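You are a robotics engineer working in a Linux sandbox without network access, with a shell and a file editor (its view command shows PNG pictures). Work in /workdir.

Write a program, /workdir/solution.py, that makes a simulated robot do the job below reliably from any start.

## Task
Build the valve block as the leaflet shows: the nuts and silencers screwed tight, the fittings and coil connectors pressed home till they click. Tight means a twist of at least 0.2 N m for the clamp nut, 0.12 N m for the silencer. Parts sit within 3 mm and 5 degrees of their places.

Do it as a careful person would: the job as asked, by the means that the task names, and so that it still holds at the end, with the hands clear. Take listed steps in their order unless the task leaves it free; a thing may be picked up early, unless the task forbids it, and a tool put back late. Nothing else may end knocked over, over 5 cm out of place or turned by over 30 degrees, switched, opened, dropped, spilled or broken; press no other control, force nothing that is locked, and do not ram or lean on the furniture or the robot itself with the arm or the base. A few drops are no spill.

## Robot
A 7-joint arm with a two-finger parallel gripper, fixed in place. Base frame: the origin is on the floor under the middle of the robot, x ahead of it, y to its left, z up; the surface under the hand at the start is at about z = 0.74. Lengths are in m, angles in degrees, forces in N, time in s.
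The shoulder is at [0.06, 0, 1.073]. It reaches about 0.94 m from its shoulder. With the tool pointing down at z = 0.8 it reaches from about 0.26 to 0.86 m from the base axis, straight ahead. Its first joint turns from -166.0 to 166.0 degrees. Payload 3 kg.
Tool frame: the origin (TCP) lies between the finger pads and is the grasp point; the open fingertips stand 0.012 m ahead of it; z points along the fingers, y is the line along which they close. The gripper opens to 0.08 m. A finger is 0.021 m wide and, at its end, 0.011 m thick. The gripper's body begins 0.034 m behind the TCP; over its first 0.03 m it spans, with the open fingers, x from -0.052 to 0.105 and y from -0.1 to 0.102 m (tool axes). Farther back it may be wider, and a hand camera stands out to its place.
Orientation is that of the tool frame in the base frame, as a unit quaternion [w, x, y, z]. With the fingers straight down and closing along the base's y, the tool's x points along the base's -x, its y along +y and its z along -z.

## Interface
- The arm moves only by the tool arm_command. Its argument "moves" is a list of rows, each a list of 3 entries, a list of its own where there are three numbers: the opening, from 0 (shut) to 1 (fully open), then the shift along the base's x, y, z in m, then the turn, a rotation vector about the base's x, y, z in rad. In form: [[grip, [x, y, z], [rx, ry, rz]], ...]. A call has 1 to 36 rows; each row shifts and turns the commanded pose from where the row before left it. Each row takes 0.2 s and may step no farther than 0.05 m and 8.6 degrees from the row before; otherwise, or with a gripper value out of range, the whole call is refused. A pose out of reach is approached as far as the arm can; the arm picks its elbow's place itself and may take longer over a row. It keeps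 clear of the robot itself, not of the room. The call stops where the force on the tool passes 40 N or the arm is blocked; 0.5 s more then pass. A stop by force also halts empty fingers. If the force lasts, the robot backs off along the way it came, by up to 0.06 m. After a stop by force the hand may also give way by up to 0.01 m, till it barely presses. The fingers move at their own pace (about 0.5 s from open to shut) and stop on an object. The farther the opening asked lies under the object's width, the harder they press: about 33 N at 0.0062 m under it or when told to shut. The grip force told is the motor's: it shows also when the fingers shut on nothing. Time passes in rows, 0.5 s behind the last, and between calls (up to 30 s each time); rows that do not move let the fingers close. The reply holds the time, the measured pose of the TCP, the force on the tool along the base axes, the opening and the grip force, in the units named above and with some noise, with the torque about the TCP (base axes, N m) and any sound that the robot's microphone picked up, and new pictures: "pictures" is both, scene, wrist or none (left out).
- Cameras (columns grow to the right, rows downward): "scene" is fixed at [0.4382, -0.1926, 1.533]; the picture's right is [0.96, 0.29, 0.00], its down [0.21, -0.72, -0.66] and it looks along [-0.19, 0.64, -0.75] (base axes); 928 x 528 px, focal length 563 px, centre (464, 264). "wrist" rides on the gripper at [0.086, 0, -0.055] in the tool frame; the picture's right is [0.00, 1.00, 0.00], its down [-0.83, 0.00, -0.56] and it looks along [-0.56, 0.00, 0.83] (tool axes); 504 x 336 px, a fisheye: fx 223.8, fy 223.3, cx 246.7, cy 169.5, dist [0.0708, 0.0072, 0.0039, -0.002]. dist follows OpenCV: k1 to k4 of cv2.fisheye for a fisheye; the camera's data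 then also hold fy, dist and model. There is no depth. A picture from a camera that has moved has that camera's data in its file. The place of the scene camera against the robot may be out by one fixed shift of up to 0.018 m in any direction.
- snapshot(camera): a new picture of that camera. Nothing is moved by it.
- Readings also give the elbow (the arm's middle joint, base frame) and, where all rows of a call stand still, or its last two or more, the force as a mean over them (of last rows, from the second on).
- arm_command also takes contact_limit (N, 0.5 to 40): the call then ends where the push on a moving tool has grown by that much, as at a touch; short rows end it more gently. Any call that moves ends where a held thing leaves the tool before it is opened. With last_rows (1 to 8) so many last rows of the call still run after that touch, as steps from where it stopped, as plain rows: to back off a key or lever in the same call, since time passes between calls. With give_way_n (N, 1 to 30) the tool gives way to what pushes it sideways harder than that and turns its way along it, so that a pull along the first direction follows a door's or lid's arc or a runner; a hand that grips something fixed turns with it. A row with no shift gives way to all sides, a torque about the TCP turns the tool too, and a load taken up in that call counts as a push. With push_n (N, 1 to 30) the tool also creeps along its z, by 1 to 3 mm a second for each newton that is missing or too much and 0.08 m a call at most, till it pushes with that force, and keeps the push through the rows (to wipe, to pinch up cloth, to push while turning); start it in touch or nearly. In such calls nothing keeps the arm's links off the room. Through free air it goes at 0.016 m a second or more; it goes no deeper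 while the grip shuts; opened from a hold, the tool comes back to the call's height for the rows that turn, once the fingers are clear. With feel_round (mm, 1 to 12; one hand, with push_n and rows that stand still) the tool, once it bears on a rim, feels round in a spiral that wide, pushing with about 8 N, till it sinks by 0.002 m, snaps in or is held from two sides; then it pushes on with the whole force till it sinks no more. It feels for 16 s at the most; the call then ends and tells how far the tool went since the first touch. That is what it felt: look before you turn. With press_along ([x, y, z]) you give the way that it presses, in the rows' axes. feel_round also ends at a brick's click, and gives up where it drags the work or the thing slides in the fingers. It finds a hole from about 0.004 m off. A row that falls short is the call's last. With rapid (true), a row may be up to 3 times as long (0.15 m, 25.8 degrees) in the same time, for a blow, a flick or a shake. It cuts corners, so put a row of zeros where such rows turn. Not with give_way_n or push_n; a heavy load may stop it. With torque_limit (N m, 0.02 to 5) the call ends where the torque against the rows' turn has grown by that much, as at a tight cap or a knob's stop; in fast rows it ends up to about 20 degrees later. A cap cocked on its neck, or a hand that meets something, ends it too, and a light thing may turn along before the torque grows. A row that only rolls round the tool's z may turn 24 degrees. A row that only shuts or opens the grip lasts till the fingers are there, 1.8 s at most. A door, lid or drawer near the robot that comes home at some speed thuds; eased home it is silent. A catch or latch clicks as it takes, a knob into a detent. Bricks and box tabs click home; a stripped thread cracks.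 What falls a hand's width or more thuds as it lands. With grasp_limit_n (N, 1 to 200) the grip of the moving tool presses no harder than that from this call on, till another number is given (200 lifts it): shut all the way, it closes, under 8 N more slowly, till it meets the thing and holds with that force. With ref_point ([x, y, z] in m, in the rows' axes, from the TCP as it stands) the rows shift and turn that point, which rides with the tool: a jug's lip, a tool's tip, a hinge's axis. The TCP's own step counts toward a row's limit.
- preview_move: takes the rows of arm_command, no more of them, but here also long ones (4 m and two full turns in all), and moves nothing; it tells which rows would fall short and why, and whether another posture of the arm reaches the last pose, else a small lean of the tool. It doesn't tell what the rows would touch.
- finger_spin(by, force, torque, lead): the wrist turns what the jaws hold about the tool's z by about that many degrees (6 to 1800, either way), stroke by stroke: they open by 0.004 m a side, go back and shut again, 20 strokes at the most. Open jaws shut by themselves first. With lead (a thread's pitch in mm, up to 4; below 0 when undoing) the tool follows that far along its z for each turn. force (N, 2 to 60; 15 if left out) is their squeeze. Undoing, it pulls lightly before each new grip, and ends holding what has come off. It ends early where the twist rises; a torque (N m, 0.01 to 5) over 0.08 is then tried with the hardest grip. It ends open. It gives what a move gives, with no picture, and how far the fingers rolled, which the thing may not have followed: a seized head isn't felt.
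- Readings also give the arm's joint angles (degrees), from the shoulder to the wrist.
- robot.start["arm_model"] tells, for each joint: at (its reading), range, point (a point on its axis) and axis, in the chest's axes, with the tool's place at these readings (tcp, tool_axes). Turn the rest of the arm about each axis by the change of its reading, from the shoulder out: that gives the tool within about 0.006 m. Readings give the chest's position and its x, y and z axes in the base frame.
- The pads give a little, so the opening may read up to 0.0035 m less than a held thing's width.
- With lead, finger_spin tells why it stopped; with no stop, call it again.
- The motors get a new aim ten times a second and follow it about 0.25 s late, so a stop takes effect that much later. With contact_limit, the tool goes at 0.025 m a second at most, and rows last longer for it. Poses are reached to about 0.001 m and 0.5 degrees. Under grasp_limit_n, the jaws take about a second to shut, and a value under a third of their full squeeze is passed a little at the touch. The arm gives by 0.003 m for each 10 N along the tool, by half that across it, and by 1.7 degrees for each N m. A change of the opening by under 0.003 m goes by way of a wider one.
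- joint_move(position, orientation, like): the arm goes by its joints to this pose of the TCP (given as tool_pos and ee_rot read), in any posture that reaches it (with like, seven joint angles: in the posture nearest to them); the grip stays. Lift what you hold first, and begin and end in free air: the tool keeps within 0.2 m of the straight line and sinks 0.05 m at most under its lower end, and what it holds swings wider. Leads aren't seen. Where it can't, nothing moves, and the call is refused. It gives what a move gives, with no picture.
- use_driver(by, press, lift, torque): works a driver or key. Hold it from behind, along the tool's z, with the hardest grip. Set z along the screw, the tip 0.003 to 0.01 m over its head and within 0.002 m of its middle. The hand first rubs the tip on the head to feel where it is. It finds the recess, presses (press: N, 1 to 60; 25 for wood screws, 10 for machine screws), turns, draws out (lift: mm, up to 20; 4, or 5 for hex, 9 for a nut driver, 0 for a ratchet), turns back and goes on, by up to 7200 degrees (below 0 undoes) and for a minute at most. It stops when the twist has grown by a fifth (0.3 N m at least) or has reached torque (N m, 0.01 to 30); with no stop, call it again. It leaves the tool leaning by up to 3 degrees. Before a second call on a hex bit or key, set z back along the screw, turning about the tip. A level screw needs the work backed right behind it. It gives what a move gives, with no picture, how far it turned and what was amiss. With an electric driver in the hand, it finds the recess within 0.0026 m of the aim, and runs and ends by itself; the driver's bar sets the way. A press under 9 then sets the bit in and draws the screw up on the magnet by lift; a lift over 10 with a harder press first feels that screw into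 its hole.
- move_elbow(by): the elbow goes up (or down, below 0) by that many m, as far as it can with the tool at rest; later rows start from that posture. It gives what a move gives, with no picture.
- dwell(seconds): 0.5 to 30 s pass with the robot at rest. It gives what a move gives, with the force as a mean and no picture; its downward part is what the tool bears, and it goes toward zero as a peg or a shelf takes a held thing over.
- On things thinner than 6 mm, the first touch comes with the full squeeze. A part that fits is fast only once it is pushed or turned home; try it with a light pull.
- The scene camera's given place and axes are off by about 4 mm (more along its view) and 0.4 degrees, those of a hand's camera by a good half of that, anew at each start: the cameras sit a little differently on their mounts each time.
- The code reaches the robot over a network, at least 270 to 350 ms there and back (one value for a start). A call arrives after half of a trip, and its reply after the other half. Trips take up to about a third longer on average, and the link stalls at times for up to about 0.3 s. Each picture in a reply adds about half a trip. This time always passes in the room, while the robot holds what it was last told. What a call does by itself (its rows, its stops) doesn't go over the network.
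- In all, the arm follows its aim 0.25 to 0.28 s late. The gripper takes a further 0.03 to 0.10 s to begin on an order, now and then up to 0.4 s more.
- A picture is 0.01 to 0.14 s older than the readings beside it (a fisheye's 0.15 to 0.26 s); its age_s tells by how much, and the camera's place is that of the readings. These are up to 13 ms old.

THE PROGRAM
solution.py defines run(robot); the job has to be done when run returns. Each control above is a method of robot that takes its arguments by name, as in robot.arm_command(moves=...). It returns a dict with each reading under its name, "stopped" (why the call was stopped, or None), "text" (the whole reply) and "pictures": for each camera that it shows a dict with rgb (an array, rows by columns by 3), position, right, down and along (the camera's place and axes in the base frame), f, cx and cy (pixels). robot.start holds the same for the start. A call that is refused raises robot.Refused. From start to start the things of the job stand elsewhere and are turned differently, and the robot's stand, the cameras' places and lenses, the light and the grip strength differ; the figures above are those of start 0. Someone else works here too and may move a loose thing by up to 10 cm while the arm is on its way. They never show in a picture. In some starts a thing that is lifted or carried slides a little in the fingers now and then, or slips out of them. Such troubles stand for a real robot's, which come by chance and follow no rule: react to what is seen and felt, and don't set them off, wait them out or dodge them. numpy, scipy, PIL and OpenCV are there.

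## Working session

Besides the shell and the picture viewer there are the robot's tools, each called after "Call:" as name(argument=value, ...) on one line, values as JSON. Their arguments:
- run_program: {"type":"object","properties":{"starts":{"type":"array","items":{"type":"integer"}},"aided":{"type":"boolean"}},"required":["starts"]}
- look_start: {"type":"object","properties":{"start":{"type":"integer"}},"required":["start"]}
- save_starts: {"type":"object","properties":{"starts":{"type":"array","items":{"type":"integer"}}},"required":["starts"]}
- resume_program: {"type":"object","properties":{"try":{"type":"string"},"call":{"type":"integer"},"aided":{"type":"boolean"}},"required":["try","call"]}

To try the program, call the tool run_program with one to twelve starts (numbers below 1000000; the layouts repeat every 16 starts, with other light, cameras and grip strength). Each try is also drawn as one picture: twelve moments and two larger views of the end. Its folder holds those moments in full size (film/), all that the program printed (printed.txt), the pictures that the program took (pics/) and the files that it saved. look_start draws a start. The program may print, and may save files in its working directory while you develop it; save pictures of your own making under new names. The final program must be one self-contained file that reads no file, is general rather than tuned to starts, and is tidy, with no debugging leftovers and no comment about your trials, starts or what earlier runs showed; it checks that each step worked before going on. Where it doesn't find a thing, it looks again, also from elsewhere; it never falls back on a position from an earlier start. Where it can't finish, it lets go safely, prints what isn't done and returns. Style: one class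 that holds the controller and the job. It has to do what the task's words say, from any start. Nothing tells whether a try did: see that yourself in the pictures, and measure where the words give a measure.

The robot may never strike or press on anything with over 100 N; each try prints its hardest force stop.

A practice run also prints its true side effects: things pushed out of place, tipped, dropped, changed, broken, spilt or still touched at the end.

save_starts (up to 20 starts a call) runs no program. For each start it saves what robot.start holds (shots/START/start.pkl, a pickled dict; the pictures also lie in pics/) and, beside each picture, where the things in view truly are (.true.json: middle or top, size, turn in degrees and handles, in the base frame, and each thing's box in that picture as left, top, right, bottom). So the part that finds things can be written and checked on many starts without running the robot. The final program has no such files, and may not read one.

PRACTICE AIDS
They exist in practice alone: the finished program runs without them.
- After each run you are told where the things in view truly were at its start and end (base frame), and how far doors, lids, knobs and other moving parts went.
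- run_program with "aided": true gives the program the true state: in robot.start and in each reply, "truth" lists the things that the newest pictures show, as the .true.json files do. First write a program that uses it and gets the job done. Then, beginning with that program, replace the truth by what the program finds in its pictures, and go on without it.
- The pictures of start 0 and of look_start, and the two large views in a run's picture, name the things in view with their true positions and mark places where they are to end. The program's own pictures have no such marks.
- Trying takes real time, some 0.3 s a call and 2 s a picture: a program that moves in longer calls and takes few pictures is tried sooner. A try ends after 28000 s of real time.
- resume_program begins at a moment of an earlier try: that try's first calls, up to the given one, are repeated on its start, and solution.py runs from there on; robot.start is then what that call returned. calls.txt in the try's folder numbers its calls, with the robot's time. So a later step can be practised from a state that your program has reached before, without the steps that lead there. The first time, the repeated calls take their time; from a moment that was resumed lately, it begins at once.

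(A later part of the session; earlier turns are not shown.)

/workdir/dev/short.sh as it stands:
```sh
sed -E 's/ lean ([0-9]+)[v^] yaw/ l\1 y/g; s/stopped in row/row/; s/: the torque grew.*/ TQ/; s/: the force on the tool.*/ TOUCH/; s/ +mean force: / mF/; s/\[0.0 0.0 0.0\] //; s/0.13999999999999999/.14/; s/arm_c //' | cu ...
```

Call:
run_program(starts=[300,301,302,303,304,305,306,307,308,309,310,311])

```text
start 300: the program ran to its end; ended at 1089 s after 575 calls; force stops 0; side effects: none; picture: runs/029_start300/film.png
truly, at the start (base frame, m): solenoid valve middle [0.139, 0.591, 0.763], turned 68.0 degrees; solenoid valve middle [0.232, 0.604, 0.763], turned 138.0 degrees; blanking block middle [0.107, 0.684, 0.753], turned -50.0 degrees; solenoid valve middle [0.165, 0.736, 0.763], turned 111.0 degrees; clamp bar middle [0.351, 0.507, 0.752], turned 149.0 degrees; clamp nut middle [0.468, 0.423, 0.748], turned -148.0 degrees; clamp nut middle [0.406, 0.165, 0.748], turned -30.0 degrees; silencer middle [0.172, 0.389, 0.763], turned -56.0 degrees; silencer middle [0.519, 0.365, 0.763], turned -3.0 degrees; push-in fitting middle [0.608, 0.411, 0.756], turned -77.0 degrees; push-in fitting middle [0.488, 0.49, 0.756], turned -146.0 degrees; push-in fitting middle [0.332, 0.658, 0.756], turned 127.0 degrees; coil connector middle [0.241, 0.732, 0.753], turned -70.0 degrees; coil connector middle [0.281, 0.706, 0.753], turned -160.0 degrees; coil connector middle [0.211, 0.684, 0.753], turned -179.0 degrees; parts holder middle [0.456, 0.272, 0.748], turned -45.0 degrees
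truly, at the end (base frame, m): solenoid valve middle [0.237, 0.478, 0.794], turned -45.0 degrees; solenoid valve middle [0.262, 0.453, 0.794], turned -44.0 degrees; blanking block middle [0.288, 0.427, 0.784], turned -45.0 degrees; solenoid valve middle [0.314, 0.402, 0.794], turned -45.0 degrees; clamp bar middle [0.271, 0.436, 0.802], turned 135.0 degrees; clamp nut middle [0.203, 0.503, 0.815], turned -146.0 degrees; clamp nut middle [0.339, 0.368, 0.815], turned -30.0 degrees; silencer middle [0.157, 0.494, 0.787], turned 66.0 degrees; silencer middle [0.33, 0.322, 0.787], turned -24.0 degrees; push-in fitting middle [0.201, 0.442, 0.777], turned -36.0 degrees; push-in fitting middle [0.227, 0.417, 0.777], turned -89.0 degrees; push-in fitting middle [0.278, 0.366, 0.777], turned -152.0 degrees; coil connector middle [0.274, 0.465, 0.825], turned -45.0 degrees; coil connector middle [0.326, 0.414, 0.825], turned -44.0 degrees; coil connector middle [0.249, 0.49, 0.825], turned -135.0 degrees; valve manifold middle [0.264, 0.428, 0.78], turned -45.0 degrees
The valve block is built.
twists [0.23, 0.2, 0.34, 0.38] real 1665
t 1089 calls 575 cpu 174

start 301: the program ran to its end; ended at 1183 s after 596 calls; force stops 0; side effects: none; picture: runs/029_start301/film.png
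truly, at the start (base frame, m): solenoid valve middle [0.282, 0.838, 0.763], turned 39.0 degrees; solenoid valve middle [0.033, 0.685, 0.763], turned -178.0 degrees; blanking block middle [0.131, 0.724, 0.753], turned 9.0 degrees; solenoid valve middle [0.297, 0.714, 0.763], turned -72.0 degrees; clamp bar middle [0.399, 0.595, 0.757], turned -50.0 degrees; clamp nut middle [0.267, 0.642, 0.748], turned -42.0 degrees; clamp nut middle [0.541, 0.511, 0.748], turned -142.0 degrees; silencer middle [0.605, 0.456, 0.763], turned 40.0 degrees; silencer middle [0.431, 0.47, 0.763], turned -15.0 degrees; push-in fitting middle [0.324, 0.573, 0.756], turned -26.0 degrees; push-in fitting middle [0.309, 0.335, 0.756], turned -13.0 degrees; push-in fitting middle [0.428, 0.241, 0.756], turned -59.0 degrees; coil connector middle [0.18, 0.809, 0.753], turned 104.0 degrees; coil connector middle [0.152, 0.651, 0.753], turned -30.0 degrees; coil connector middle [0.267, 0.761, 0.753], turned 70.0 degrees; valve manifold middle [0.265, 0.498, 0.78], turned -45.0 degrees
truly, at the end (base frame, m): solenoid valve middle [0.239, 0.546, 0.794], turned -45.0 degrees; solenoid valve middle [0.264, 0.521, 0.794], turned -45.0 degrees; blanking block middle [0.289, 0.496, 0.784], turned -45.0 degrees; solenoid valve middle [0.315, 0.47, 0.794], turned -45.0 degrees; clamp bar middle [0.272, 0.505, 0.802], turned -45.0 degrees; clamp nut middle [0.34, 0.436, 0.815], turned 158.0 degrees; clamp nut middle [0.205, 0.572, 0.815], turned -124.0 degrees; silencer middle [0.159, 0.563, 0.787], turned 142.0 degrees; silencer middle [0.331, 0.39, 0.787], turned -4.0 degrees; push-in fitting middle [0.228, 0.486, 0.777], turned 31.0 degrees; push-in fitting middle [0.279, 0.434, 0.777], turned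 59.0 degrees; push-in fitting middle [0.203, 0.511, 0.777], turned -17.0 degrees; coil connector middle [0.276, 0.533, 0.825], turned 135.0 degrees; coil connector middle [0.327, 0.482, 0.825], turned -45.0 degrees; coil connector middle [0.251, 0.558, 0.825], turned 44.0 degrees; valve manifold middle [0.265, 0.497, 0.78], turned -45.0 degrees
The valve block is built.
twists [0.26, 0.2, 0.32, 0.33] real 1833
t 1183 calls 596 cpu 208

start 302: the program ran to its end; ended at 1194 s after 594 calls; force stops 0; side effects: none; picture: runs/029_start302/film.png
truly, at the start (base frame, m): solenoid valve middle [0.219, 0.611, 0.763], turned -66.0 degrees; solenoid valve middle [0.179, 0.496, 0.763], turned -123.0 degrees; blanking block middle [0.333, 0.579, 0.753], turned 126.0 degrees; solenoid valve middle [0.449, 0.635, 0.763], turned -85.0 degrees; clamp bar middle [0.483, 0.437, 0.757], turned -39.0 degrees; clamp nut middle [0.486, 0.523, 0.748], turned -143.0 degrees; clamp nut middle [0.67, 0.302, 0.748], turned -103.0 degrees; silencer middle [0.53, 0.307, 0.763], turned -45.0 degrees; silencer middle [0.608, 0.338, 0.763], turned 167.0 degrees; push-in fitting middle [0.596, 0.444, 0.756], turned -25.0 degrees; push-in fitting middle [0.675, 0.432, 0.756], turned -125.0 degrees; push-in fitting middle [0.403, 0.241, 0.756], turned 175.0 degrees; coil connector middle [0.384, 0.671, 0.753], turned 166.0 degrees; coil connector middle [0.56, 0.535, 0.753], turned 166.0 degrees; coil connector middle [0.236, 0.696, 0.753], turned -106.0 degrees; parts holder middle [0.562, 0.237, 0.748], turned -45.0 degrees
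truly, at the end (base frame, m): solenoid valve middle [0.346, 0.441, 0.794], turned -45.0 degrees; solenoid valve middle [0.371, 0.415, 0.794], turned -45.0 degrees; blanking block middle [0.396, 0.39, 0.784], turned 135.0 degrees; solenoid valve middle [0.421, 0.364, 0.794], turned -45.0 degrees; clamp bar middle [0.379, 0.399, 0.802], turned 135.0 degrees; clamp nut middle [0.446, 0.33, 0.815], turned -157.0 degrees; clamp nut middle [0.311, 0.467, 0.815], turned -93.0 degrees; silencer middle [0.437, 0.284, 0.787], turned -98.0 degrees; silencer middle [0.265, 0.458, 0.787], turned -84.0 degrees; push-in fitting middle [0.31, 0.406, 0.777], turned 2.0 degrees; push-in fitting middle [0.335, 0.38, 0.777], turned -64.0 degrees; push-in fitting middle [0.385, 0.329, 0.777], turned 142.0 degrees; coil connector middle [0.358, 0.453, 0.825], turned -136.0 degrees; coil connector middle [0.434, 0.376, 0.825], turned 136.0 degrees; coil connector middle [0.383, 0.427, 0.825], turned -135.0 degrees; valve manifold middle [0.372, 0.391, 0.78], turned -45.0 degrees
The valve block is built.
twists [0.24, 0.41, 0.36, 0.42] real 1732
t 1194 calls 594 cpu 184

start 303: the program ran to its end; ended at 1686 s after 812 calls; force stops 0; side effects: none; picture: runs/029_start303/film.png
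truly, at the start (base frame, m): solenoid valve middle [0.314, 0.538, 0.763], turned -17.0 degrees; solenoid valve middle [0.132, 0.525, 0.763], turned 113.0 degrees; blanking block middle [0.417, 0.596, 0.753], turned -96.0 degrees; solenoid valve middle [0.58, 0.48, 0.763], turned -116.0 degrees; clamp bar middle [0.526, 0.429, 0.757], turned -48.0 degrees; clamp nut middle [0.695, 0.402, 0.748], turned 67.0 degrees; clamp nut middle [0.477, 0.164, 0.748], turned -85.0 degrees; silencer middle [0.723, 0.294, 0.763], turned 58.0 degrees; silencer middle [0.669, 0.326, 0.763], turned -102.0 degrees; push-in fitting middle [0.612, 0.311, 0.756], turned 104.0 degrees; push-in fitting middle [0.679, 0.181, 0.756], turned 160.0 degrees; push-in fitting middle [0.429, 0.454, 0.756], turned 158.0 degrees; coil connector middle [0.231, 0.506, 0.753], turned -109.0 degrees; coil connector middle [0.344, 0.653, 0.753], turned 69.0 degrees; coil connector middle [0.53, 0.554, 0.753], turned -70.0 degrees; parts holder middle [0.598, 0.201, 0.748], turned -45.0 degrees
truly, at the end (base frame, m): solenoid valve middle [0.38, 0.406, 0.794], turned -45.0 degrees; solenoid valve middle [0.406, 0.38, 0.794], turned -45.0 degrees; blanking block middle [0.43, 0.354, 0.784], turned -45.0 degrees; solenoid valve middle [0.456, 0.329, 0.794], turned -45.0 degrees; clamp bar middle [0.414, 0.363, 0.802], turned 135.0 degrees; clamp nut middle [0.481, 0.295, 0.815], turned 65.0 degrees; clamp nut middle [0.346, 0.431, 0.815], turned -76.0 degrees; silencer middle [0.3, 0.422, 0.787], turned 130.0 degrees; silencer middle [0.472, 0.249, 0.787], turned -92.0 degrees; push-in fitting middle [0.37, 0.345, 0.777], turned 124.0 degrees; push-in fitting middle [0.421, 0.294, 0.777], turned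 -177.0 degrees; push-in fitting middle [0.344, 0.37, 0.777], turned -150.0 degrees; coil connector middle [0.468, 0.341, 0.825], turned 135.0 degrees; coil connector middle [0.392, 0.418, 0.825], turned 135.0 degrees; coil connector middle [0.418, 0.392, 0.825], turned 44.0 degrees; valve manifold middle [0.407, 0.356, 0.78], turned -45.0 degrees
Setback: the blanking block is not where it was.
Setback: the green valve slipped out of the fingers.
Setback: no way to take hold of the green valve.
Setback: no way to take hold of the green valve.
Setback: no way to take hold of the green valve.
Setback: no way to take hold of the green valve.
Setback: no way to take hold of the green valve.
Setback: the green valve slipped out of the fingers.
The valve block is built.
twists [0.22, 0.2, 0.3, 0.39] real 2359
t 1686 calls 812 cpu 378

start 304: the program ran to its end; ended at 1226 s after 609 calls; force stops 0; side effects: none; picture: runs/029_start304/film.png
truly, at the start (base frame, m): solenoid valve middle [0.059, 0.563, 0.763], turned -137.0 degrees; solenoid valve middle [0.289, 0.651, 0.763], turned -25.0 degrees; blanking block middle [0.134, 0.532, 0.753], turned 48.0 degrees; solenoid valve middle [0.296, 0.755, 0.763], turned 102.0 degrees; clamp bar middle [0.375, 0.438, 0.757], turned -45.0 degrees; clamp nut middle [0.355, 0.595, 0.748], turned -14.0 degrees; clamp nut middle [0.551, 0.291, 0.748], turned 16.0 degrees; silencer middle [0.341, 0.41, 0.763], turned 138.0 degrees; silencer middle [0.396, 0.112, 0.763], turned -16.0 degrees; push-in fitting middle [0.37, 0.375, 0.756], turned 2.0 degrees; push-in fitting middle [0.45, 0.483, 0.756], turned 162.0 degrees; push-in fitting middle [0.652, 0.311, 0.756], turned -89.0 degrees; coil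 connector middle [0.168, 0.602, 0.753], turned 86.0 degrees; coil connector middle [0.403, 0.525, 0.753], turned 136.0 degrees; coil connector middle [0.095, 0.642, 0.753], turned -123.0 degrees; parts holder middle [0.456, 0.202, 0.748], turned -45.0 degrees
truly, at the end (base frame, m): solenoid valve middle [0.24, 0.405, 0.794], turned -45.0 degrees; solenoid valve middle [0.265, 0.38, 0.794], turned -46.0 degrees; blanking block middle [0.29, 0.354, 0.784], turned 135.0 degrees; solenoid valve middle [0.316, 0.329, 0.794], turned -46.0 degrees; clamp bar middle [0.274, 0.362, 0.802], turned -45.0 degrees; clamp nut middle [0.341, 0.294, 0.815], turned -10.0 degrees; clamp nut middle [0.205, 0.431, 0.815], turned 38.0 degrees; silencer middle [0.331, 0.249, 0.787], turned 143.0 degrees; silencer middle [0.159, 0.422, 0.787], turned 94.0 degrees; push-in fitting middle [0.28, 0.293, 0.777], turned 112.0 degrees; push-in fitting middle [0.229, 0.344, 0.777], turned -167.0 degrees; push-in fitting middle [0.204, 0.37, 0.777], turned -45.0 degrees; coil connector middle [0.252, 0.417, 0.825], turned 135.0 degrees; coil connector middle [0.277, 0.392, 0.825], turned -136.0 degrees; coil connector middle [0.328, 0.341, 0.825], turned -45.0 degrees; valve manifold middle [0.266, 0.356, 0.78], turned -45.0 degrees
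The valve block is built.
twists [0.35, 0.31, 0.46, 0.39] real 1874
t 1226 calls 609 cpu 217

start 305: the program ran to its end; ended at 1400 s after 704 calls; force stops 0; side effects: none; picture: runs/029_start305/film.png
truly, at the start (base frame, m): solenoid valve middle [0.342, 0.744, 0.763], turned 51.0 degrees; solenoid valve middle [0.204, 0.577, 0.763], turned -53.0 degrees; blanking block middle [0.266, 0.65, 0.753], turned -74.0 degrees; solenoid valve middle [0.151, 0.484, 0.763], turned 119.0 degrees; clamp bar middle [0.447, 0.395, 0.754], turned 148.0 degrees; clamp nut middle [0.583, 0.307, 0.748], turned -152.0 degrees; clamp nut middle [0.321, 0.228, 0.748], turned 152.0 degrees; silencer middle [0.589, 0.135, 0.752], turned 41.0 degrees; silencer middle [0.619, 0.257, 0.763], turned 42.0 degrees; push-in fitting middle [0.467, 0.088, 0.756], turned 62.0 degrees; push-in fitting middle [0.356, 0.521, 0.756], turned -77.0 degrees; push-in fitting middle [0.566, 0.358, 0.756], turned -168.0 degrees; coil connector middle [0.078, 0.535, 0.753], turned 62.0 degrees; coil connector middle [0.141, 0.594, 0.753], turned 49.0 degrees; coil connector middle [0.369, 0.59, 0.753], turned -51.0 degrees; parts holder middle [0.511, 0.185, 0.748], turned -48.0 degrees
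truly, at the end (base frame, m): solenoid valve middle [0.308, 0.405, 0.794], turned -46.0 degrees; solenoid valve middle [0.334, 0.38, 0.794], turned -45.0 degrees; blanking block middle [0.359, 0.354, 0.784], turned -45.0 degrees; solenoid valve middle [0.384, 0.329, 0.794], turned -45.0 degrees; clamp bar middle [0.342, 0.363, 0.802], turned -45.0 degrees; clamp nut middle [0.275, 0.431, 0.815], turned -143.0 degrees; clamp nut middle [0.41, 0.295, 0.815], turned 177.0 degrees; silencer middle [0.401, 0.249, 0.787], turned -47.0 degrees; silencer middle [0.229, 0.421, 0.787], turned 146.0 degrees; push-in fitting middle [0.299, 0.344, 0.777], turned 128.0 degrees; push-in fitting middle [0.273, 0.37, 0.777], turned -77.0 degrees; push-in fitting middle [0.349, 0.293, 0.777], turned -38.0 degrees; coil connector middle [0.397, 0.341, 0.825], turned -45.0 degrees; coil connector middle [0.32, 0.417, 0.825], turned 45.0 degrees; coil connector middle [0.346, 0.392, 0.825], turned 45.0 degrees; valve manifold middle [0.335, 0.356, 0.78], turned -45.0 degrees
Setback: the blue valve slid down in the fingers.
Setback: the connector slipped out of the fingers.
The valve block is built.
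twists [0.26, 0.25, 0.33, 0.37] real 2084
t 1400 calls 704 cpu 267

start 306: the program ran to its end; ended at 1263 s after 615 calls; force stops 0; side effects: none; picture: runs/029_start306/film.png
truly, at the start (base frame, m): solenoid valve middle [0.255, 0.483, 0.763], turned -141.0 degrees; solenoid valve middle [0.255, 0.65, 0.763], turned -40.0 degrees; blanking block middle [0.195, 0.421, 0.753], turned 15.0 degrees; solenoid valve middle [0.355, 0.522, 0.763], turned -69.0 degrees; clamp bar middle [0.426, 0.382, 0.757], turned 145.0 degrees; clamp nut middle [0.611, 0.093, 0.748], turned 28.0 degrees; clamp nut middle [0.35, 0.124, 0.748], turned -99.0 degrees; silencer middle [0.596, 0.327, 0.763], turned 80.0 degrees; silencer middle [0.563, 0.267, 0.763], turned 131.0 degrees; push-in fitting middle [0.64, 0.203, 0.756], turned -110.0 degrees; push-in fitting middle [0.481, 0.456, 0.756], turned -131.0 degrees; push-in fitting middle [0.594, 0.243, 0.756], turned -153.0 degrees; coil connector middle [0.499, 0.405, 0.753], turned 71.0 degrees; coil connector middle [0.224, 0.534, 0.753], turned -142.0 degrees; coil connector middle [0.44, 0.497, 0.753], turned 11.0 degrees; parts holder middle [0.527, 0.131, 0.748], turned -45.0 degrees
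truly, at the end (base frame, m): solenoid valve middle [0.308, 0.335, 0.794], turned -45.0 degrees; solenoid valve middle [0.333, 0.309, 0.794], turned -45.0 degrees; blanking block middle [0.359, 0.284, 0.784], turned -45.0 degrees; solenoid valve middle [0.384, 0.258, 0.794], turned -45.0 degrees; clamp bar middle [0.341, 0.292, 0.802], turned 135.0 degrees; clamp nut middle [0.274, 0.36, 0.815], turned -25.0 degrees; clamp nut middle [0.41, 0.224, 0.815], turned -107.0 degrees; silencer middle [0.228, 0.351, 0.787], turned -168.0 degrees; silencer middle [0.4, 0.178, 0.787], turned -63.0 degrees; push-in fitting middle [0.298, 0.274, 0.777], turned -60.0 degrees; push-in fitting middle [0.349, 0.223, 0.777], turned -55.0 degrees; push-in fitting middle [0.272, 0.299, 0.777], turned -114.0 degrees; coil connector middle [0.396, 0.27, 0.825], turned 44.0 degrees; coil connector middle [0.32, 0.347, 0.825], turned -135.0 degrees; coil connector middle [0.345, 0.321, 0.825], turned -45.0 degrees; valve manifold middle [0.335, 0.285, 0.78], turned -45.0 degrees
Setback: the blanking block is not where it was.
The valve block is built.
twists [0.39, 0.27, 0.5, 0.45] real 1931
t 1263 calls 615 cpu 244

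start 307: the program ran to its end; ended at 1649 s after 748 calls; force stops 0; side effects: none; picture: runs/029_start307/film.png
truly, at the start (base frame, m): solenoid valve middle [0.205, 0.568, 0.763], turned 164.0 degrees; solenoid valve middle [0.177, 0.487, 0.763], turned -52.0 degrees; blanking block middle [0.254, 0.665, 0.753], turned 134.0 degrees; solenoid valve middle [0.255, 0.538, 0.763], turned -30.0 degrees; clamp bar middle [0.448, 0.462, 0.757], turned -43.0 degrees; clamp nut middle [0.6, 0.434, 0.748], turned 11.0 degrees; clamp nut middle [0.668, 0.232, 0.748], turned -126.0 degrees; silencer middle [0.596, 0.343, 0.763], turned 143.0 degrees; silencer middle [0.551, 0.365, 0.763], turned 130.0 degrees; push-in fitting middle [0.785, 0.491, 0.756], turned -150.0 degrees; push-in fitting middle [0.66, 0.344, 0.756], turned 158.0 degrees; push-in fitting middle [0.512, 0.145, 0.756], turned 98.0 degrees; coil connector middle [0.389, 0.58, 0.753], turned -78.0 degrees; coil connector middle [0.511, 0.557, 0.753], turned -8.0 degrees; coil connector middle [0.13, 0.59, 0.753], turned -89.0 degrees; valve manifold middle [0.371, 0.392, 0.78], turned -45.0 degrees
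truly, at the end (base frame, m): solenoid valve middle [0.345, 0.441, 0.794], turned -45.0 degrees; solenoid valve middle [0.37, 0.415, 0.794], turned -45.0 degrees; blanking block middle [0.396, 0.39, 0.784], turned 135.0 degrees; solenoid valve middle [0.421, 0.364, 0.794], turned -46.0 degrees; clamp bar middle [0.378, 0.398, 0.802], turned 135.0 degrees; clamp nut middle [0.311, 0.466, 0.815], turned 10.0 degrees; clamp nut middle [0.446, 0.33, 0.815], turned -62.0 degrees; silencer middle [0.437, 0.284, 0.787], turned 154.0 degrees; silencer middle [0.265, 0.457, 0.787], turned 157.0 degrees; push-in fitting middle [0.385, 0.329, 0.777], turned -62.0 degrees; push-in fitting middle [0.335, 0.38, 0.777], turned -175.0 degrees; push-in fitting middle [0.309, 0.405, 0.777], turned 145.0 degrees; coil connector middle [0.357, 0.453, 0.825], turned -45.0 degrees; coil connector middle [0.382, 0.427, 0.825], turned 45.0 degrees; coil connector middle [0.433, 0.376, 0.825], turned -44.0 degrees; valve manifold middle [0.371, 0.391, 0.78], turned -45.0 degrees
Setback: the hand met something.
Setback: no way to take hold of the fitting.
Setback: no way to take hold of the fitting.
Setback: no way to take hold of the fitting.
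Setback: the clamp bar is not where it was.
The valve block is built.
twists [0.21, 0.3, 0.47, 0.43] real 2398
t 1649 calls 748 cpu 427

start 308: the program ran to its end; ended at 1403 s after 679 calls; force stops 0; side effects: none; picture: runs/029_start308/film.png
truly, at the start (base frame, m): solenoid valve middle [0.357, 0.735, 0.763], turned -65.0 degrees; solenoid valve middle [0.202, 0.55, 0.763], turned 106.0 degrees; blanking block middle [0.227, 0.63, 0.753], turned 0.0 degrees; solenoid valve middle [0.311, 0.668, 0.763], turned 23.0 degrees; clamp bar middle [0.4, 0.469, 0.756], turned 123.0 degrees; clamp nut middle [0.544, 0.327, 0.748], turned -36.0 degrees; clamp nut middle [0.617, 0.33, 0.748], turned -145.0 degrees; silencer middle [0.589, 0.289, 0.763], turned 139.0 degrees; silencer middle [0.683, 0.328, 0.763], turned 68.0 degrees; push-in fitting middle [0.55, 0.447, 0.756], turned -148.0 degrees; push-in fitting middle [0.636, 0.23, 0.756], turned 157.0 degrees; push-in fitting middle [0.481, 0.334, 0.756], turned 131.0 degrees; coil connector middle [0.419, 0.552, 0.753], turned -56.0 degrees; coil connector middle [0.155, 0.479, 0.753], turned 39.0 degrees; coil connector middle [0.484, 0.514, 0.753], turned -178.0 degrees; valve manifold middle [0.336, 0.357, 0.78], turned -45.0 degrees
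truly, at the end (base frame, m): solenoid valve middle [0.31, 0.405, 0.794], turned -46.0 degrees; solenoid valve middle [0.335, 0.38, 0.794], turned -46.0 degrees; blanking block middle [0.36, 0.353, 0.784], turned -46.0 degrees; solenoid valve middle [0.385, 0.328, 0.794], turned -46.0 degrees; clamp bar middle [0.343, 0.363, 0.802], turned 134.0 degrees; clamp nut middle [0.41, 0.294, 0.815], turned -12.0 degrees; clamp nut middle [0.275, 0.431, 0.815], turned -144.0 degrees; silencer middle [0.401, 0.248, 0.787], turned 136.0 degrees; silencer middle [0.229, 0.422, 0.787], turned 171.0 degrees; push-in fitting middle [0.274, 0.37, 0.777], turned -121.0 degrees; push-in fitting middle [0.299, 0.344, 0.777], turned -137.0 degrees; push-in fitting middle [0.349, 0.293, 0.777], turned -136.0 degrees; coil connector middle [0.322, 0.417, 0.825], turned -45.0 degrees; coil connector middle [0.397, 0.34, 0.825], turned -46.0 degrees; coil connector middle [0.347, 0.391, 0.825], turned 134.0 degrees; valve manifold middle [0.336, 0.355, 0.78], turned -45.0 degrees
Setback: the green valve slid down in the fingers.
Setback: the clamp bar is not where it was.
The valve block is built.
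twists [0.35, 0.37, 0.36, 0.57] real 2036
t 1403 calls 679 cpu 263

start 309: the program ran to its end; ended at 1231 s after 628 calls; force stops 0; side effects: none; picture: runs/029_start309/film.png
truly, at the start (base frame, m): solenoid valve middle [0.195, 0.589, 0.763], turned -37.0 degrees; solenoid valve middle [0.136, 0.654, 0.763], turned 5.0 degrees; blanking block middle [0.464, 0.581, 0.753], turned 95.0 degrees; solenoid valve middle [0.143, 0.536, 0.763], turned -101.0 degrees; clamp bar middle [0.402, 0.517, 0.757], turned -51.0 degrees; clamp nut middle [0.499, 0.513, 0.748], turned -170.0 degrees; clamp nut middle [0.656, 0.311, 0.748], turned 24.0 degrees; silencer middle [0.552, 0.184, 0.752], turned 82.0 degrees; silencer middle [0.64, 0.421, 0.763], turned 72.0 degrees; push-in fitting middle [0.582, 0.39, 0.756], turned 113.0 degrees; push-in fitting middle [0.54, 0.372, 0.756], turned -61.0 degrees; push-in fitting middle [0.337, 0.293, 0.756], turned -57.0 degrees; coil connector middle [0.384, 0.731, 0.753], turned 102.0 degrees; coil connector middle [0.365, 0.666, 0.753], turned 124.0 degrees; coil connector middle [0.283, 0.622, 0.753], turned -118.0 degrees; valve manifold middle [0.336, 0.428, 0.78], turned -45.0 degrees
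truly, at the end (base frame, m): solenoid valve middle [0.31, 0.476, 0.794], turned -46.0 degrees; solenoid valve middle [0.336, 0.45, 0.794], turned -45.0 degrees; blanking block middle [0.361, 0.425, 0.784], turned 135.0 degrees; solenoid valve middle [0.386, 0.399, 0.794], turned -46.0 degrees; clamp bar middle [0.345, 0.433, 0.802], turned -45.0 degrees; clamp nut middle [0.276, 0.501, 0.815], turned -135.0 degrees; clamp nut middle [0.411, 0.365, 0.815], turned 14.0 degrees; silencer middle [0.23, 0.493, 0.787], turned 10.0 degrees; silencer middle [0.402, 0.319, 0.787], turned 87.0 degrees; push-in fitting middle [0.3, 0.415, 0.777], turned 161.0 degrees; push-in fitting middle [0.275, 0.441, 0.777], turned -42.0 degrees; push-in fitting middle [0.351, 0.364, 0.777], turned 127.0 degrees; coil connector middle [0.399, 0.411, 0.825], turned 44.0 degrees; coil connector middle [0.348, 0.462, 0.825], turned -135.0 degrees; coil connector middle [0.322, 0.488, 0.825], turned -46.0 degrees; valve manifold middle [0.337, 0.426, 0.78], turned -45.0 degrees
The valve block is built.
twists [0.25, 0.29, 0.38, 0.33] real 1824
t 1231 calls 628 cpu 227

start 310: the program ran to its end; ended at 1285 s after 622 calls; force stops 0; side effects: none; picture: runs/029_start310/film.png
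truly, at the start (base frame, m): solenoid valve middle [0.702, 0.445, 0.763], turned 7.0 degrees; solenoid valve middle [0.577, 0.382, 0.763], turned -167.0 degrees; blanking block middle [0.79, 0.261, 0.753], turned -98.0 degrees; solenoid valve middle [0.725, 0.31, 0.763], turned -18.0 degrees; clamp bar middle [0.694, 0.154, 0.745], turned -89.0 degrees; clamp nut middle [0.813, 0.047, 0.748], turned 73.0 degrees; clamp nut middle [0.792, -0.097, 0.748], turned 99.0 degrees; silencer middle [0.722, -0.065, 0.763], turned -2.0 degrees; silencer middle [0.597, -0.163, 0.763], turned -82.0 degrees; push-in fitting middle [0.502, -0.153, 0.756], turned 116.0 degrees; push-in fitting middle [0.509, -0.011, 0.756], turned -90.0 degrees; push-in fitting middle [0.508, 0.088, 0.756], turned 78.0 degrees; coil connector middle [0.787, 0.193, 0.753], turned 44.0 degrees; coil connector middle [0.771, 0.372, 0.753], turned 114.0 degrees; coil connector middle [0.816, 0.411, 0.753], turned 42.0 degrees; valve manifold middle [0.59, 0.165, 0.78], turned -90.0 degrees
truly, at the end (base frame, m): solenoid valve middle [0.607, 0.218, 0.794], turned -90.0 degrees; solenoid valve middle [0.606, 0.182, 0.794], turned -91.0 degrees; blanking block middle [0.606, 0.145, 0.784], turned -91.0 degrees; solenoid valve middle [0.606, 0.109, 0.794], turned -91.0 degrees; clamp bar middle [0.6, 0.163, 0.802], turned -90.0 degrees; clamp nut middle [0.599, 0.068, 0.815], turned 87.0 degrees; clamp nut middle [0.601, 0.26, 0.815], turned 89.0 degrees; silencer middle [0.562, 0.286, 0.787], turned 104.0 degrees; silencer middle [0.559, 0.042, 0.787], turned 47.0 degrees; push-in fitting middle [0.556, 0.182, 0.777], turned 165.0 degrees; push-in fitting middle [0.556, 0.218, 0.777], turned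 -65.0 degrees; push-in fitting middle [0.555, 0.11, 0.777], turned -159.0 degrees; coil connector middle [0.624, 0.217, 0.825], turned 89.0 degrees; coil connector middle [0.623, 0.181, 0.825], turned 179.0 degrees; coil connector middle [0.623, 0.109, 0.825], turned 179.0 degrees; valve manifold middle [0.59, 0.164, 0.78], turned -91.0 degrees
The valve block is built.
twists [0.28, 0.31, 0.41, 0.48] real 1953
t 1285 calls 622 cpu 240

start 311: the program ran to its end; ended at 1102 s after 568 calls; force stops 0; side effects: none; picture: runs/029_start311/film.png
truly, at the start (base frame, m): solenoid valve middle [0.155, 0.612, 0.763], turned 72.0 degrees; solenoid valve middle [0.275, 0.674, 0.763], turned -11.0 degrees; blanking block middle [0.188, 0.705, 0.753], turned -26.0 degrees; solenoid valve middle [0.065, 0.609, 0.763], turned 15.0 degrees; clamp bar middle [0.408, 0.456, 0.757], turned 138.0 degrees; clamp nut middle [0.51, 0.476, 0.748], turned -88.0 degrees; clamp nut middle [0.352, 0.654, 0.748], turned -59.0 degrees; silencer middle [0.449, 0.582, 0.763], turned -46.0 degrees; silencer middle [0.315, 0.249, 0.763], turned -158.0 degrees; push-in fitting middle [0.476, 0.515, 0.756], turned 77.0 degrees; push-in fitting middle [0.45, 0.16, 0.762], turned 25.0 degrees; push-in fitting middle [0.517, 0.347, 0.756], turned 45.0 degrees; coil connector middle [0.233, 0.587, 0.753], turned 99.0 degrees; coil connector middle [0.008, 0.58, 0.753], turned 160.0 degrees; coil connector middle [0.202, 0.807, 0.753], turned 146.0 degrees; parts holder middle [0.464, 0.244, 0.748], turned -46.0 degrees
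truly, at the end (base frame, m): solenoid valve middle [0.238, 0.475, 0.794], turned -45.0 degrees; solenoid valve middle [0.264, 0.45, 0.794], turned -44.0 degrees; blanking block middle [0.29, 0.424, 0.784], turned -45.0 degrees; solenoid valve middle [0.315, 0.399, 0.794], turned -45.0 degrees; clamp bar middle [0.273, 0.432, 0.802], turned 135.0 degrees; clamp nut middle [0.205, 0.501, 0.815], turned -71.0 degrees; clamp nut middle [0.34, 0.365, 0.815], turned -46.0 degrees; silencer middle [0.331, 0.319, 0.787], turned -17.0 degrees; push-in fitting middle [0.228, 0.414, 0.777], turned 120.0 degrees; push-in fitting middle [0.279, 0.363, 0.777], turned 120.0 degrees; push-in fitting middle [0.203, 0.44, 0.777], turned 69.0 degrees; coil connector middle [0.276, 0.462, 0.825], turned 135.0 degrees; coil connector middle [0.25, 0.488, 0.825], turned 135.0 degrees; coil connector middle [0.327, 0.411, 0.825], turned -135.0 degrees; valve manifold middle [0.265, 0.426, 0.78], turned -45.0 degrees; wooden rest middle [0.375, 0.509, 0.746], turned -45.0 degrees
The valve block is built.
twists [0.34, 0.22, 0.48, 0.54] real 1679
t 1102 calls 568 cpu 176
```

```bash
cd /workdir; ls runs/029_start303 runs/029_start303/film | head -40; cat dev/s2.py | head -20; ls dev
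```

```text
runs/029_start303:
calls.txt
film
film.png
log.txt
looks.pkl
pics
printed.txt
solution.py
start.pkl

runs/029_start303/film:
00_0s.png
01_41s.png
02_120s.png
03_170s.png
04_266s.png
05_383s.png
06_591s.png
07_817s.png
08_1023s.png
09_1198s.png
10_1476s.png
11_1686s.png
import re,glob,sys
for f in sorted(glob.glob(sys.argv[1]+'/log.txt')):
    L=open(f).read().split('\n')
    for i,l in enumerate(L):
        if l.startswith('>screw'):
            k=i+1
            while k<len(L) and L[k].startswith(' ') and '>let_go' not in L[k]: k+=1
            rows=[x for x in L[i:k] if ' r8 ' in x]
            print(f.split('start')[1][:-8],l[12:20],re.search(r' g(\d+) ',rows[-1].split('->')[1])[0] if rows else '',len(rows),' '.join(re.search(r'Tz(\S+)',x)[1].replace('0.','.') for x in rows[-16:]))
ab.sh
base.py
build.sh
calib.pkl
cam.py
core.py
data.py
e1.py
e2.py
e3.py
e4.py
e5.py
ed.py
final.py
fit0.py
layouts.pkl
layouts.py
lib.py
old_solution.py
p1.py
p2.py
p3.py
probe1.py
probe2.py
probe3.py
probe4.py
px.npy
q1.py
q2.py
q3.py
q4.py
q5.py
r1.py
r2.py
r3.py
r4.py
s1.py
s2.py
sheet.py
short.sh
t1.py
t2.py
t3.py
t4.py
t5.py
t6.py
t7.py
t8.py
t9.py
tail.py
u1.py
u2.py
u3.py
u4.py
u5.py
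v1.py
v2.py
v3.py
v4.py
v5.py
v6.py
v7.py
view.py
w0.pkl
w1.pkl
w1.py
worlds.pkl
x0.pkl
x1.pkl
```

```bash
cd /workdir; grep -n "MISHAP\|green valve" runs/029_start303/log.txt | sh dev/short.sh 170 | head -70
```

```text
60:     green valve [-312.7 -75.4 0.1] l0 y -201.6 [132 525 763]
510: >plan green valve [-312.7 -75.5 0.1] l0 y -201.4
511: <plan plan green valve cost inf seats False cpu 2.5
570: >plan green valve [-312.9 -75.3 0.1] l0 y -201.4
571: <plan plan green valve cost inf seats False cpu 4.2
631: >plan green valve [-312.8 -75.4 0.1] l0 y -201.4
632: <plan plan green valve cost inf seats False cpu 4.4
653:  MISHAP the blanking block is not where it was
691:    green valve [-312.6 -75.4 0.1] l0 y -201.1 [132 525 763]
706: >plan green valve [-312.6 -75.4 0.1] l0 y -201.1
707: <plan plan green valve cost inf seats False cpu 4.2
763: >plan green valve [-313.0 -73.6 0.1] l0 y -201.3
764: <plan plan green valve cost inf seats False cpu 3.3
765: >plan green valve [-313.0 -73.6 0.1] l0 y -201.3
766: <plan plan green valve cost 27.1 seats False w56/72 at [-309.7 -74.8 21.2] l30 y -201.3 cpu 8.1
767:<choose plan green valve cost 27.1 seats False w56/72 at [-309.7 -74.8 21.2] l30 y -201.3 cpu 11.3
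768:>move plan green valve cost 27.1 seats False w56/72 at [-309.7 -74.8 21.2] l30 y -201.3
769: >inspect green valve [-313.0 -73.6 0.1] l0 y -201.3  72.000
776: <inspect  green valve [-313.3 -74.2 0.1] l0 y -201.5 cpu 0.8
777: >plan green valve [-313.3 -74.2 0.1] l0 y -201.5
778: <plan plan green valve cost 27.1 seats False w56/72 at [-310.1 -75.5 21.2] l30 y -201.5 cpu 8.0
779: >pick plan green valve cost 27.1 seats False w56/72 at [-310.1 -75.5 21.2] l30 y -201.5
783:  >refit green valve [-313.3 -74.2 0.1] l0 y -201.5 
785:  <refit True green valve [-313.6 -73.8 0.1] l0 y -201.9 cpu 0.0
808:<move  plan green valve cost 27.1 seats False w56/72 at [-309.7 -74.8 21.2] l30 y -201.3 cpu 11.3
810: >plan green valve [-138.6 151.2 0.1] l0 y -120.1
811: <plan plan green valve cost 0.4 seats True w21/37 at [-123.7 142.6 40.6] l0 y 59.9 cpu 0.4
812:<choose plan green valve cost 0.4 seats True w21/37 at [-123.7 142.6 40.6] l0 y 59.9 cpu 0.4
813:>move plan green valve cost 0.4 seats True w21/37 at [-123.7 142.6 40.6] l0 y 59.9
814: >inspect green valve [-138.6 151.2 0.1] l0 y -120.1  36.900
820: <inspect  green valve [-138.0 153.4 0.1] l0 y -120.1 cpu 0.7
821: >plan green valve [-138.0 153.4 0.1] l0 y -120.1
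822: <plan plan green valve cost 0.4 seats True w21/37 at [-123.0 144.7 40.6] l0 y 59.9 cpu 0.4
823: >pick plan green valve cost 0.4 seats True w21/37 at [-123.0 144.7 40.6] l0 y 59.9
827:  >refit green valve [-138.0 153.4 0.1] l0 y -120.1 
829:  <refit True green valve [-138.2 153.5 0.1] l0 y -119.9 cpu 0.1
837:  MISHAP the green valve slipped out of the fingers
838:<move  plan green valve cost 0.4 seats True w21/37 at [-123.7 142.6 40.6] l0 y 59.9 cpu 1.8
874:    green valve [-20.3 111.0 11.0] l90 y 37.8 [448 452 751]
889: >plan green valve [-20.3 111.0 11.0] l90 y 37.8
890: <plan plan green valve cost inf seats False cpu 0.6
891: >plan green valve [-20.3 111.0 11.0] l90 y 37.8
892: <plan plan green valve cost inf seats False cpu 2.0
893: >plan green valve [-20.3 111.0 11.0] l90 y 37.8 connector [-52.7 226.7 0.1] l0 y -24.8
894: <plan plan green valve cost inf seats False cpu 1.6
895: MISHAP no way to take hold of the green valve
930:    green valve [-20.5 110.8 11.0] l90 y 38.1 [448 452 751]
945: >plan green valve [-20.5 110.8 11.0] l90 y 38.1
946: <plan plan green valve cost inf seats False cpu 0.6
947: >plan green valve [-20.5 110.8 11.0] l90 y 38.1
948: <plan plan green valve cost inf seats False cpu 2.0
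949: >plan green valve [-20.5 110.8 11.0] l90 y 38.1 connector [-52.6 226.4 0.1] l0 y 66.3
950: <plan plan green valve cost inf seats False cpu 2.5
951: MISHAP no way to take hold of the green valve
986:    green valve [-20.4 110.9 11.0] l90 y 38.1 [448 452 751]
1001: >plan green valve [-20.4 110.9 11.0] l90 y 38.1
1002: <plan plan green valve cost inf seats False cpu 0.7
1003: >plan green valve [-20.4 110.9 11.0] l90 y 38.1
1004: <plan plan green valve cost inf seats False cpu 1.5
1005: >plan green valve [-20.4 110.9 11.0] l90 y 38.1 connector [-52.5 226.5 0.1] l0 y 66.4
1006: <plan plan green valve cost inf seats False cpu 1.3
1007: MISHAP no way to take hold of the green valve
1042:    green valve [-20.2 111.0 11.0] l90 y 38.1 [448 452 751]
1057: >plan green valve [-20.2 111.0 11.0] l90 y 38.1
1058: <plan plan green valve cost inf seats False cpu 0.5
1059: >plan green valve [-20.2 111.0 11.0] l90 y 38.1
1060: <plan plan green valve cost inf seats False cpu 1.7
1061: >plan green valve [-20.2 111.0 11.0] l90 y 38.1 connector [-52.5 226.5 0.1] l0 y 65.2
1062: <plan plan green valve cost inf seats False cpu 1.5
1063: MISHAP no way to take hold of the green valve
```

```bash
cd /workdir; sed -n 830,838p runs/029_start303/log.txt | sh dev/short.sh 170; sed -n 866,886p runs/029_start303/log.txt | sh dev/short.sh 170;  sed -n 1063,1400p runs/029_start303/log.txt | grep -n "MISHAP\|green valve\|clamp bar" | sh dev/short.sh 170 | head -50; cd dev; grep -n "look" ../runs/029_start303/log.txt | awk -F: '$1>838 && $1<860'
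```

```text
  #375 771s 2x [-0.0 0.3 -6.0] r0 g37  -> [-123.5 144.7 64.0] l0 y 59.9 F[0.3 -0.6 0.8] Tz0.00 w36.9 g0  
  #376 773s 5x [0.0 0.0 -24.0] r0 g37 conta=4.0 -> [-123.4 144.9 40.1] l0 y 59.9 F[-0.4 0.6 0.1] Tz0.00 w36.9 g0  
  #377 775s 1x r0 g0  -> [-123.3 144.8 40.1] l0 y 59.9 F[-0.2 0.0 -0.4] Tz0.00 w20.8 g24 mF[0.27, 0.16, -0.02]
  #378 776s 3x [0.0 0.0 12.0] r0 g0 conta=10 -> [-122.9 144.4 52.4] l0 y 59.9 F[0.4 -0.6 -1.4] Tz-0.01 w20.8 g24  
   grasp [-0.1 17.3 40.0] [-0.000 -0.000 -1.000]
 >insert
  #379 778s 4x [0.0 0.0 82.4] r0 g0  -> [-123.5 145.3 134.8] l0 y 59.9 F[0.0 -0.7 -0.8] Tz0.01 w0.2 g18  
  MISHAP the green valve slipped out of the fingers
<move  plan green valve cost 0.4 seats True w21/37 at [-123.7 142.6 40.6] l0 y 59.9 cpu 1.8
   identify q0.54 seen2.04 [-253.7 164.4 0.1] l0 y 23.4
   identify q0.54 seen2.04 [-253.7 164.4 0.1] l0 y 23.2
    leaflet [14.9 289.2 1.2] l0 y 0.0 [690 618 874]
    manifold [-0.0 -0.0 0.0] l0 y 0.0 [406 356 780]
    holder [244.8 26.0 -0.0] l0 y 0.1 [597 201 749]
    clamp bar [250.2 226.7 -0.3] l0 y -119.8 [744 339 745]
    rest [43.3 150.8 -0.0] l0 y -11.8 [544 432 746]
    red valve [54.0 16.0 31.2] l0 y 0.0 [456 330 794]
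    green valve [-20.3 111.0 11.0] l90 y 37.8 [448 452 751]
    blue valve [-54.0 16.0 31.2] l0 y 0.0 [380 406 794]
    nut [185.9 -86.1 0.1] l0 y 14.2 [476 164 748]
    nut [171.3 236.9 0.1] l0 y -4.3 [695 402 748]
    silencer [121.3 -29.4 24.0] l0 y 0.0 [471 250 787]
    silencer [-121.3 -29.4 24.0] l0 y 0.0 [300 422 787]
    connector [-230.1 -19.0 0.1] l0 y 27.4 [231 506 753]
    connector [-52.7 226.7 0.1] l0 y -24.8 [530 554 753]
    connector [-253.7 164.4 0.1] l0 y 23.2 [344 652 753]
    fitting [-18.0 -34.0 22.0] l0 y 0.0 [370 345 778]
    fitting [-54.0 -34.0 22.0] l0 y 0.0 [344 371 778]
    fitting [54.0 -34.0 22.0] l0 y 0.0 [420 294 778]
    blanking block [18.0 16.0 31.2] l0 y 0.0 [430 355 784]
1: MISHAP no way to take hold of the green valve
33:    clamp bar [250.3 226.7 -0.5] l0 y -119.8 [744 339 744]
36:    green valve [-20.4 110.9 11.0] l90 y 38.0 [448 452 751]
51: >plan green valve [-20.4 110.9 11.0] l90 y 38.0
52: <plan plan green valve cost inf seats False cpu 0.8
53: >plan green valve [-20.4 110.9 11.0] l90 y 38.0
54: <plan plan green valve cost inf seats False cpu 2.0
55: >plan green valve [-20.4 110.9 11.0] l90 y 38.0 connector [-52.6 226.6 0.1] l0 y -23.5
56: <plan plan green valve cost inf seats False cpu 2.5
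57: MISHAP no way to take hold of the green valve
89:    clamp bar [250.1 226.6 0.0] l0 y -119.8 [743 339 745]
92:    green valve [-20.7 111.7 11.0] l90 y 39.1 [448 452 751]
107: >plan green valve [-20.7 111.7 11.0] l90 y 39.1
108: <plan plan green valve cost inf seats False cpu 0.8
109: >plan green valve [-20.7 111.7 11.0] l90 y 39.1
110: <plan plan green valve cost 77.6 seats False w56/80 at [-29.3 107.9 19.6] l10 y 68.7 cpu 2.6
111:<choose plan green valve cost 77.6 seats False w56/80 at [-29.3 107.9 19.6] l10 y 68.7 cpu 3.4
112:>move plan green valve cost 77.6 seats False w56/80 at [-29.3 107.9 19.6] l10 y 68.7
113: >inspect green valve [-20.7 111.7 11.0] l90 y 39.1  80.000
124: <inspect  green valve [-20.8 111.1 11.0] l90 y 38.0 cpu 4.6
125: >plan green valve [-20.8 111.1 11.0] l90 y 38.0
126: <plan plan green valve cost 66.9 seats False w26/42 at [-23.9 94.0 21.7] l30 y -232.0 cpu 2.2
127: >pick plan green valve cost 66.9 seats False w26/42 at [-23.9 94.0 21.7] l30 y -232.0
131:  >refit green valve [-20.8 111.1 11.0] l90 y 38.0 
133:  <refit True green valve [-20.7 111.4 11.0] l90 y 37.9 cpu 0.1
155:<move  plan green valve cost 77.6 seats False w56/80 at [-29.3 107.9 19.6] l10 y 68.7 cpu 11.8
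157: >plan green valve [-127.8 170.4 11.0] l90 y 60.1
158: <plan plan green valve cost inf seats False cpu 0.9
159: >plan green valve [-127.8 170.4 11.0] l90 y 60.1
160: <plan plan green valve cost 33.0 seats False w56/72 at [-136.5 155.3 17.6] l20 y 60.1 cpu 1.2
161:<choose plan green valve cost 33.0 seats False w56/72 at [-136.5 155.3 17.6] l20 y 60.1 cpu 2.1
162:>move plan green valve cost 33.0 seats False w56/72 at [-136.5 155.3 17.6] l20 y 60.1
163: >inspect green valve [-127.8 170.4 11.0] l90 y 60.1  72.000
175: <inspect  green valve [-128.4 170.9 11.0] l90 y 60.5 cpu 4.0
176: >plan green valve [-128.4 170.9 11.0] l90 y 60.5
177: <plan plan green valve cost 33.0 seats False w56/72 at [-136.9 155.8 17.6] l20 y 60.5 cpu 0.9
178: >pick plan green valve cost 33.0 seats False w56/72 at [-136.9 155.8 17.6] l20 y 60.5
182:  >refit green valve [-128.4 170.9 11.0] l90 y 60.5 
184:  <refit True green valve [-127.8 171.9 11.0] l90 y 60.0 cpu 0.1
206:<move  plan green valve cost 33.0 seats False w56/72 at [-136.5 155.3 17.6] l20 y 60.1 cpu 8.1
208: >plan green valve [-139.2 150.6 0.1] l0 y 30.1
209: <plan plan green valve cost 0.3 seats True w21/37 at [-147.9 165.5 40.6] l0 y -149.9 cpu 0.4
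210:<choose plan green valve cost 0.3 seats True w21/37 at [-147.9 165.5 40.6] l0 y -149.9 cpu 0.4
211:>move plan green valve cost 0.3 seats True w21/37 at [-147.9 165.5 40.6] l0 y -149.9
212: >inspect green valve [-139.2 150.6 0.1] l0 y 30.1  36.900
218: <inspect  green valve [-137.5 151.7 0.1] l0 y 29.6 cpu 0.9
219: >plan green valve [-137.5 151.7 0.1] l0 y 29.6
220: <plan plan green valve cost 0.3 seats True w21/37 at [-146.0 166.7 40.6] l0 y -150.4 cpu 0.5
221: >pick plan green valve cost 0.3 seats True w21/37 at [-146.0 166.7 40.6] l0 y -150.4
225:  >refit green valve [-137.5 151.7 0.1] l0 y 29.6 
844:#385 look
846:#387 look
848:#389 look
850:#391 look
852:#393 look
```

```bash
cd /workdir; ls; ls runs | tail -20; wc -l src/*; cat dev/build.sh
```

```text
dev
m.py
pics
runs
shots
solution.py
src
start0
026_start187
026_start27
027_start1035
027_start11
028_start1003
028_start1035
028_start11
028_start27
029_start300
029_start301
029_start302
029_start303
029_start304
029_start305
029_start306
029_start307
029_start308
029_start309
029_start310
029_start311
  151 src/a_geometry.py
  149 src/b_models.py
   40 src/c_vision0.py
   88 src/d_vision1.py
  216 src/e_vision2.py
  198 src/f_arm.py
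  160 src/g_plan.py
  740 src/h_job.py
 1742 total
cd /workdir; cat src/[a-h]_*.py > dev/final.py
if [ "$1" = final ]; then cp dev/final.py solution.py; else cat dev/final.py dev/tail.py $1 > solution.py; fi
```

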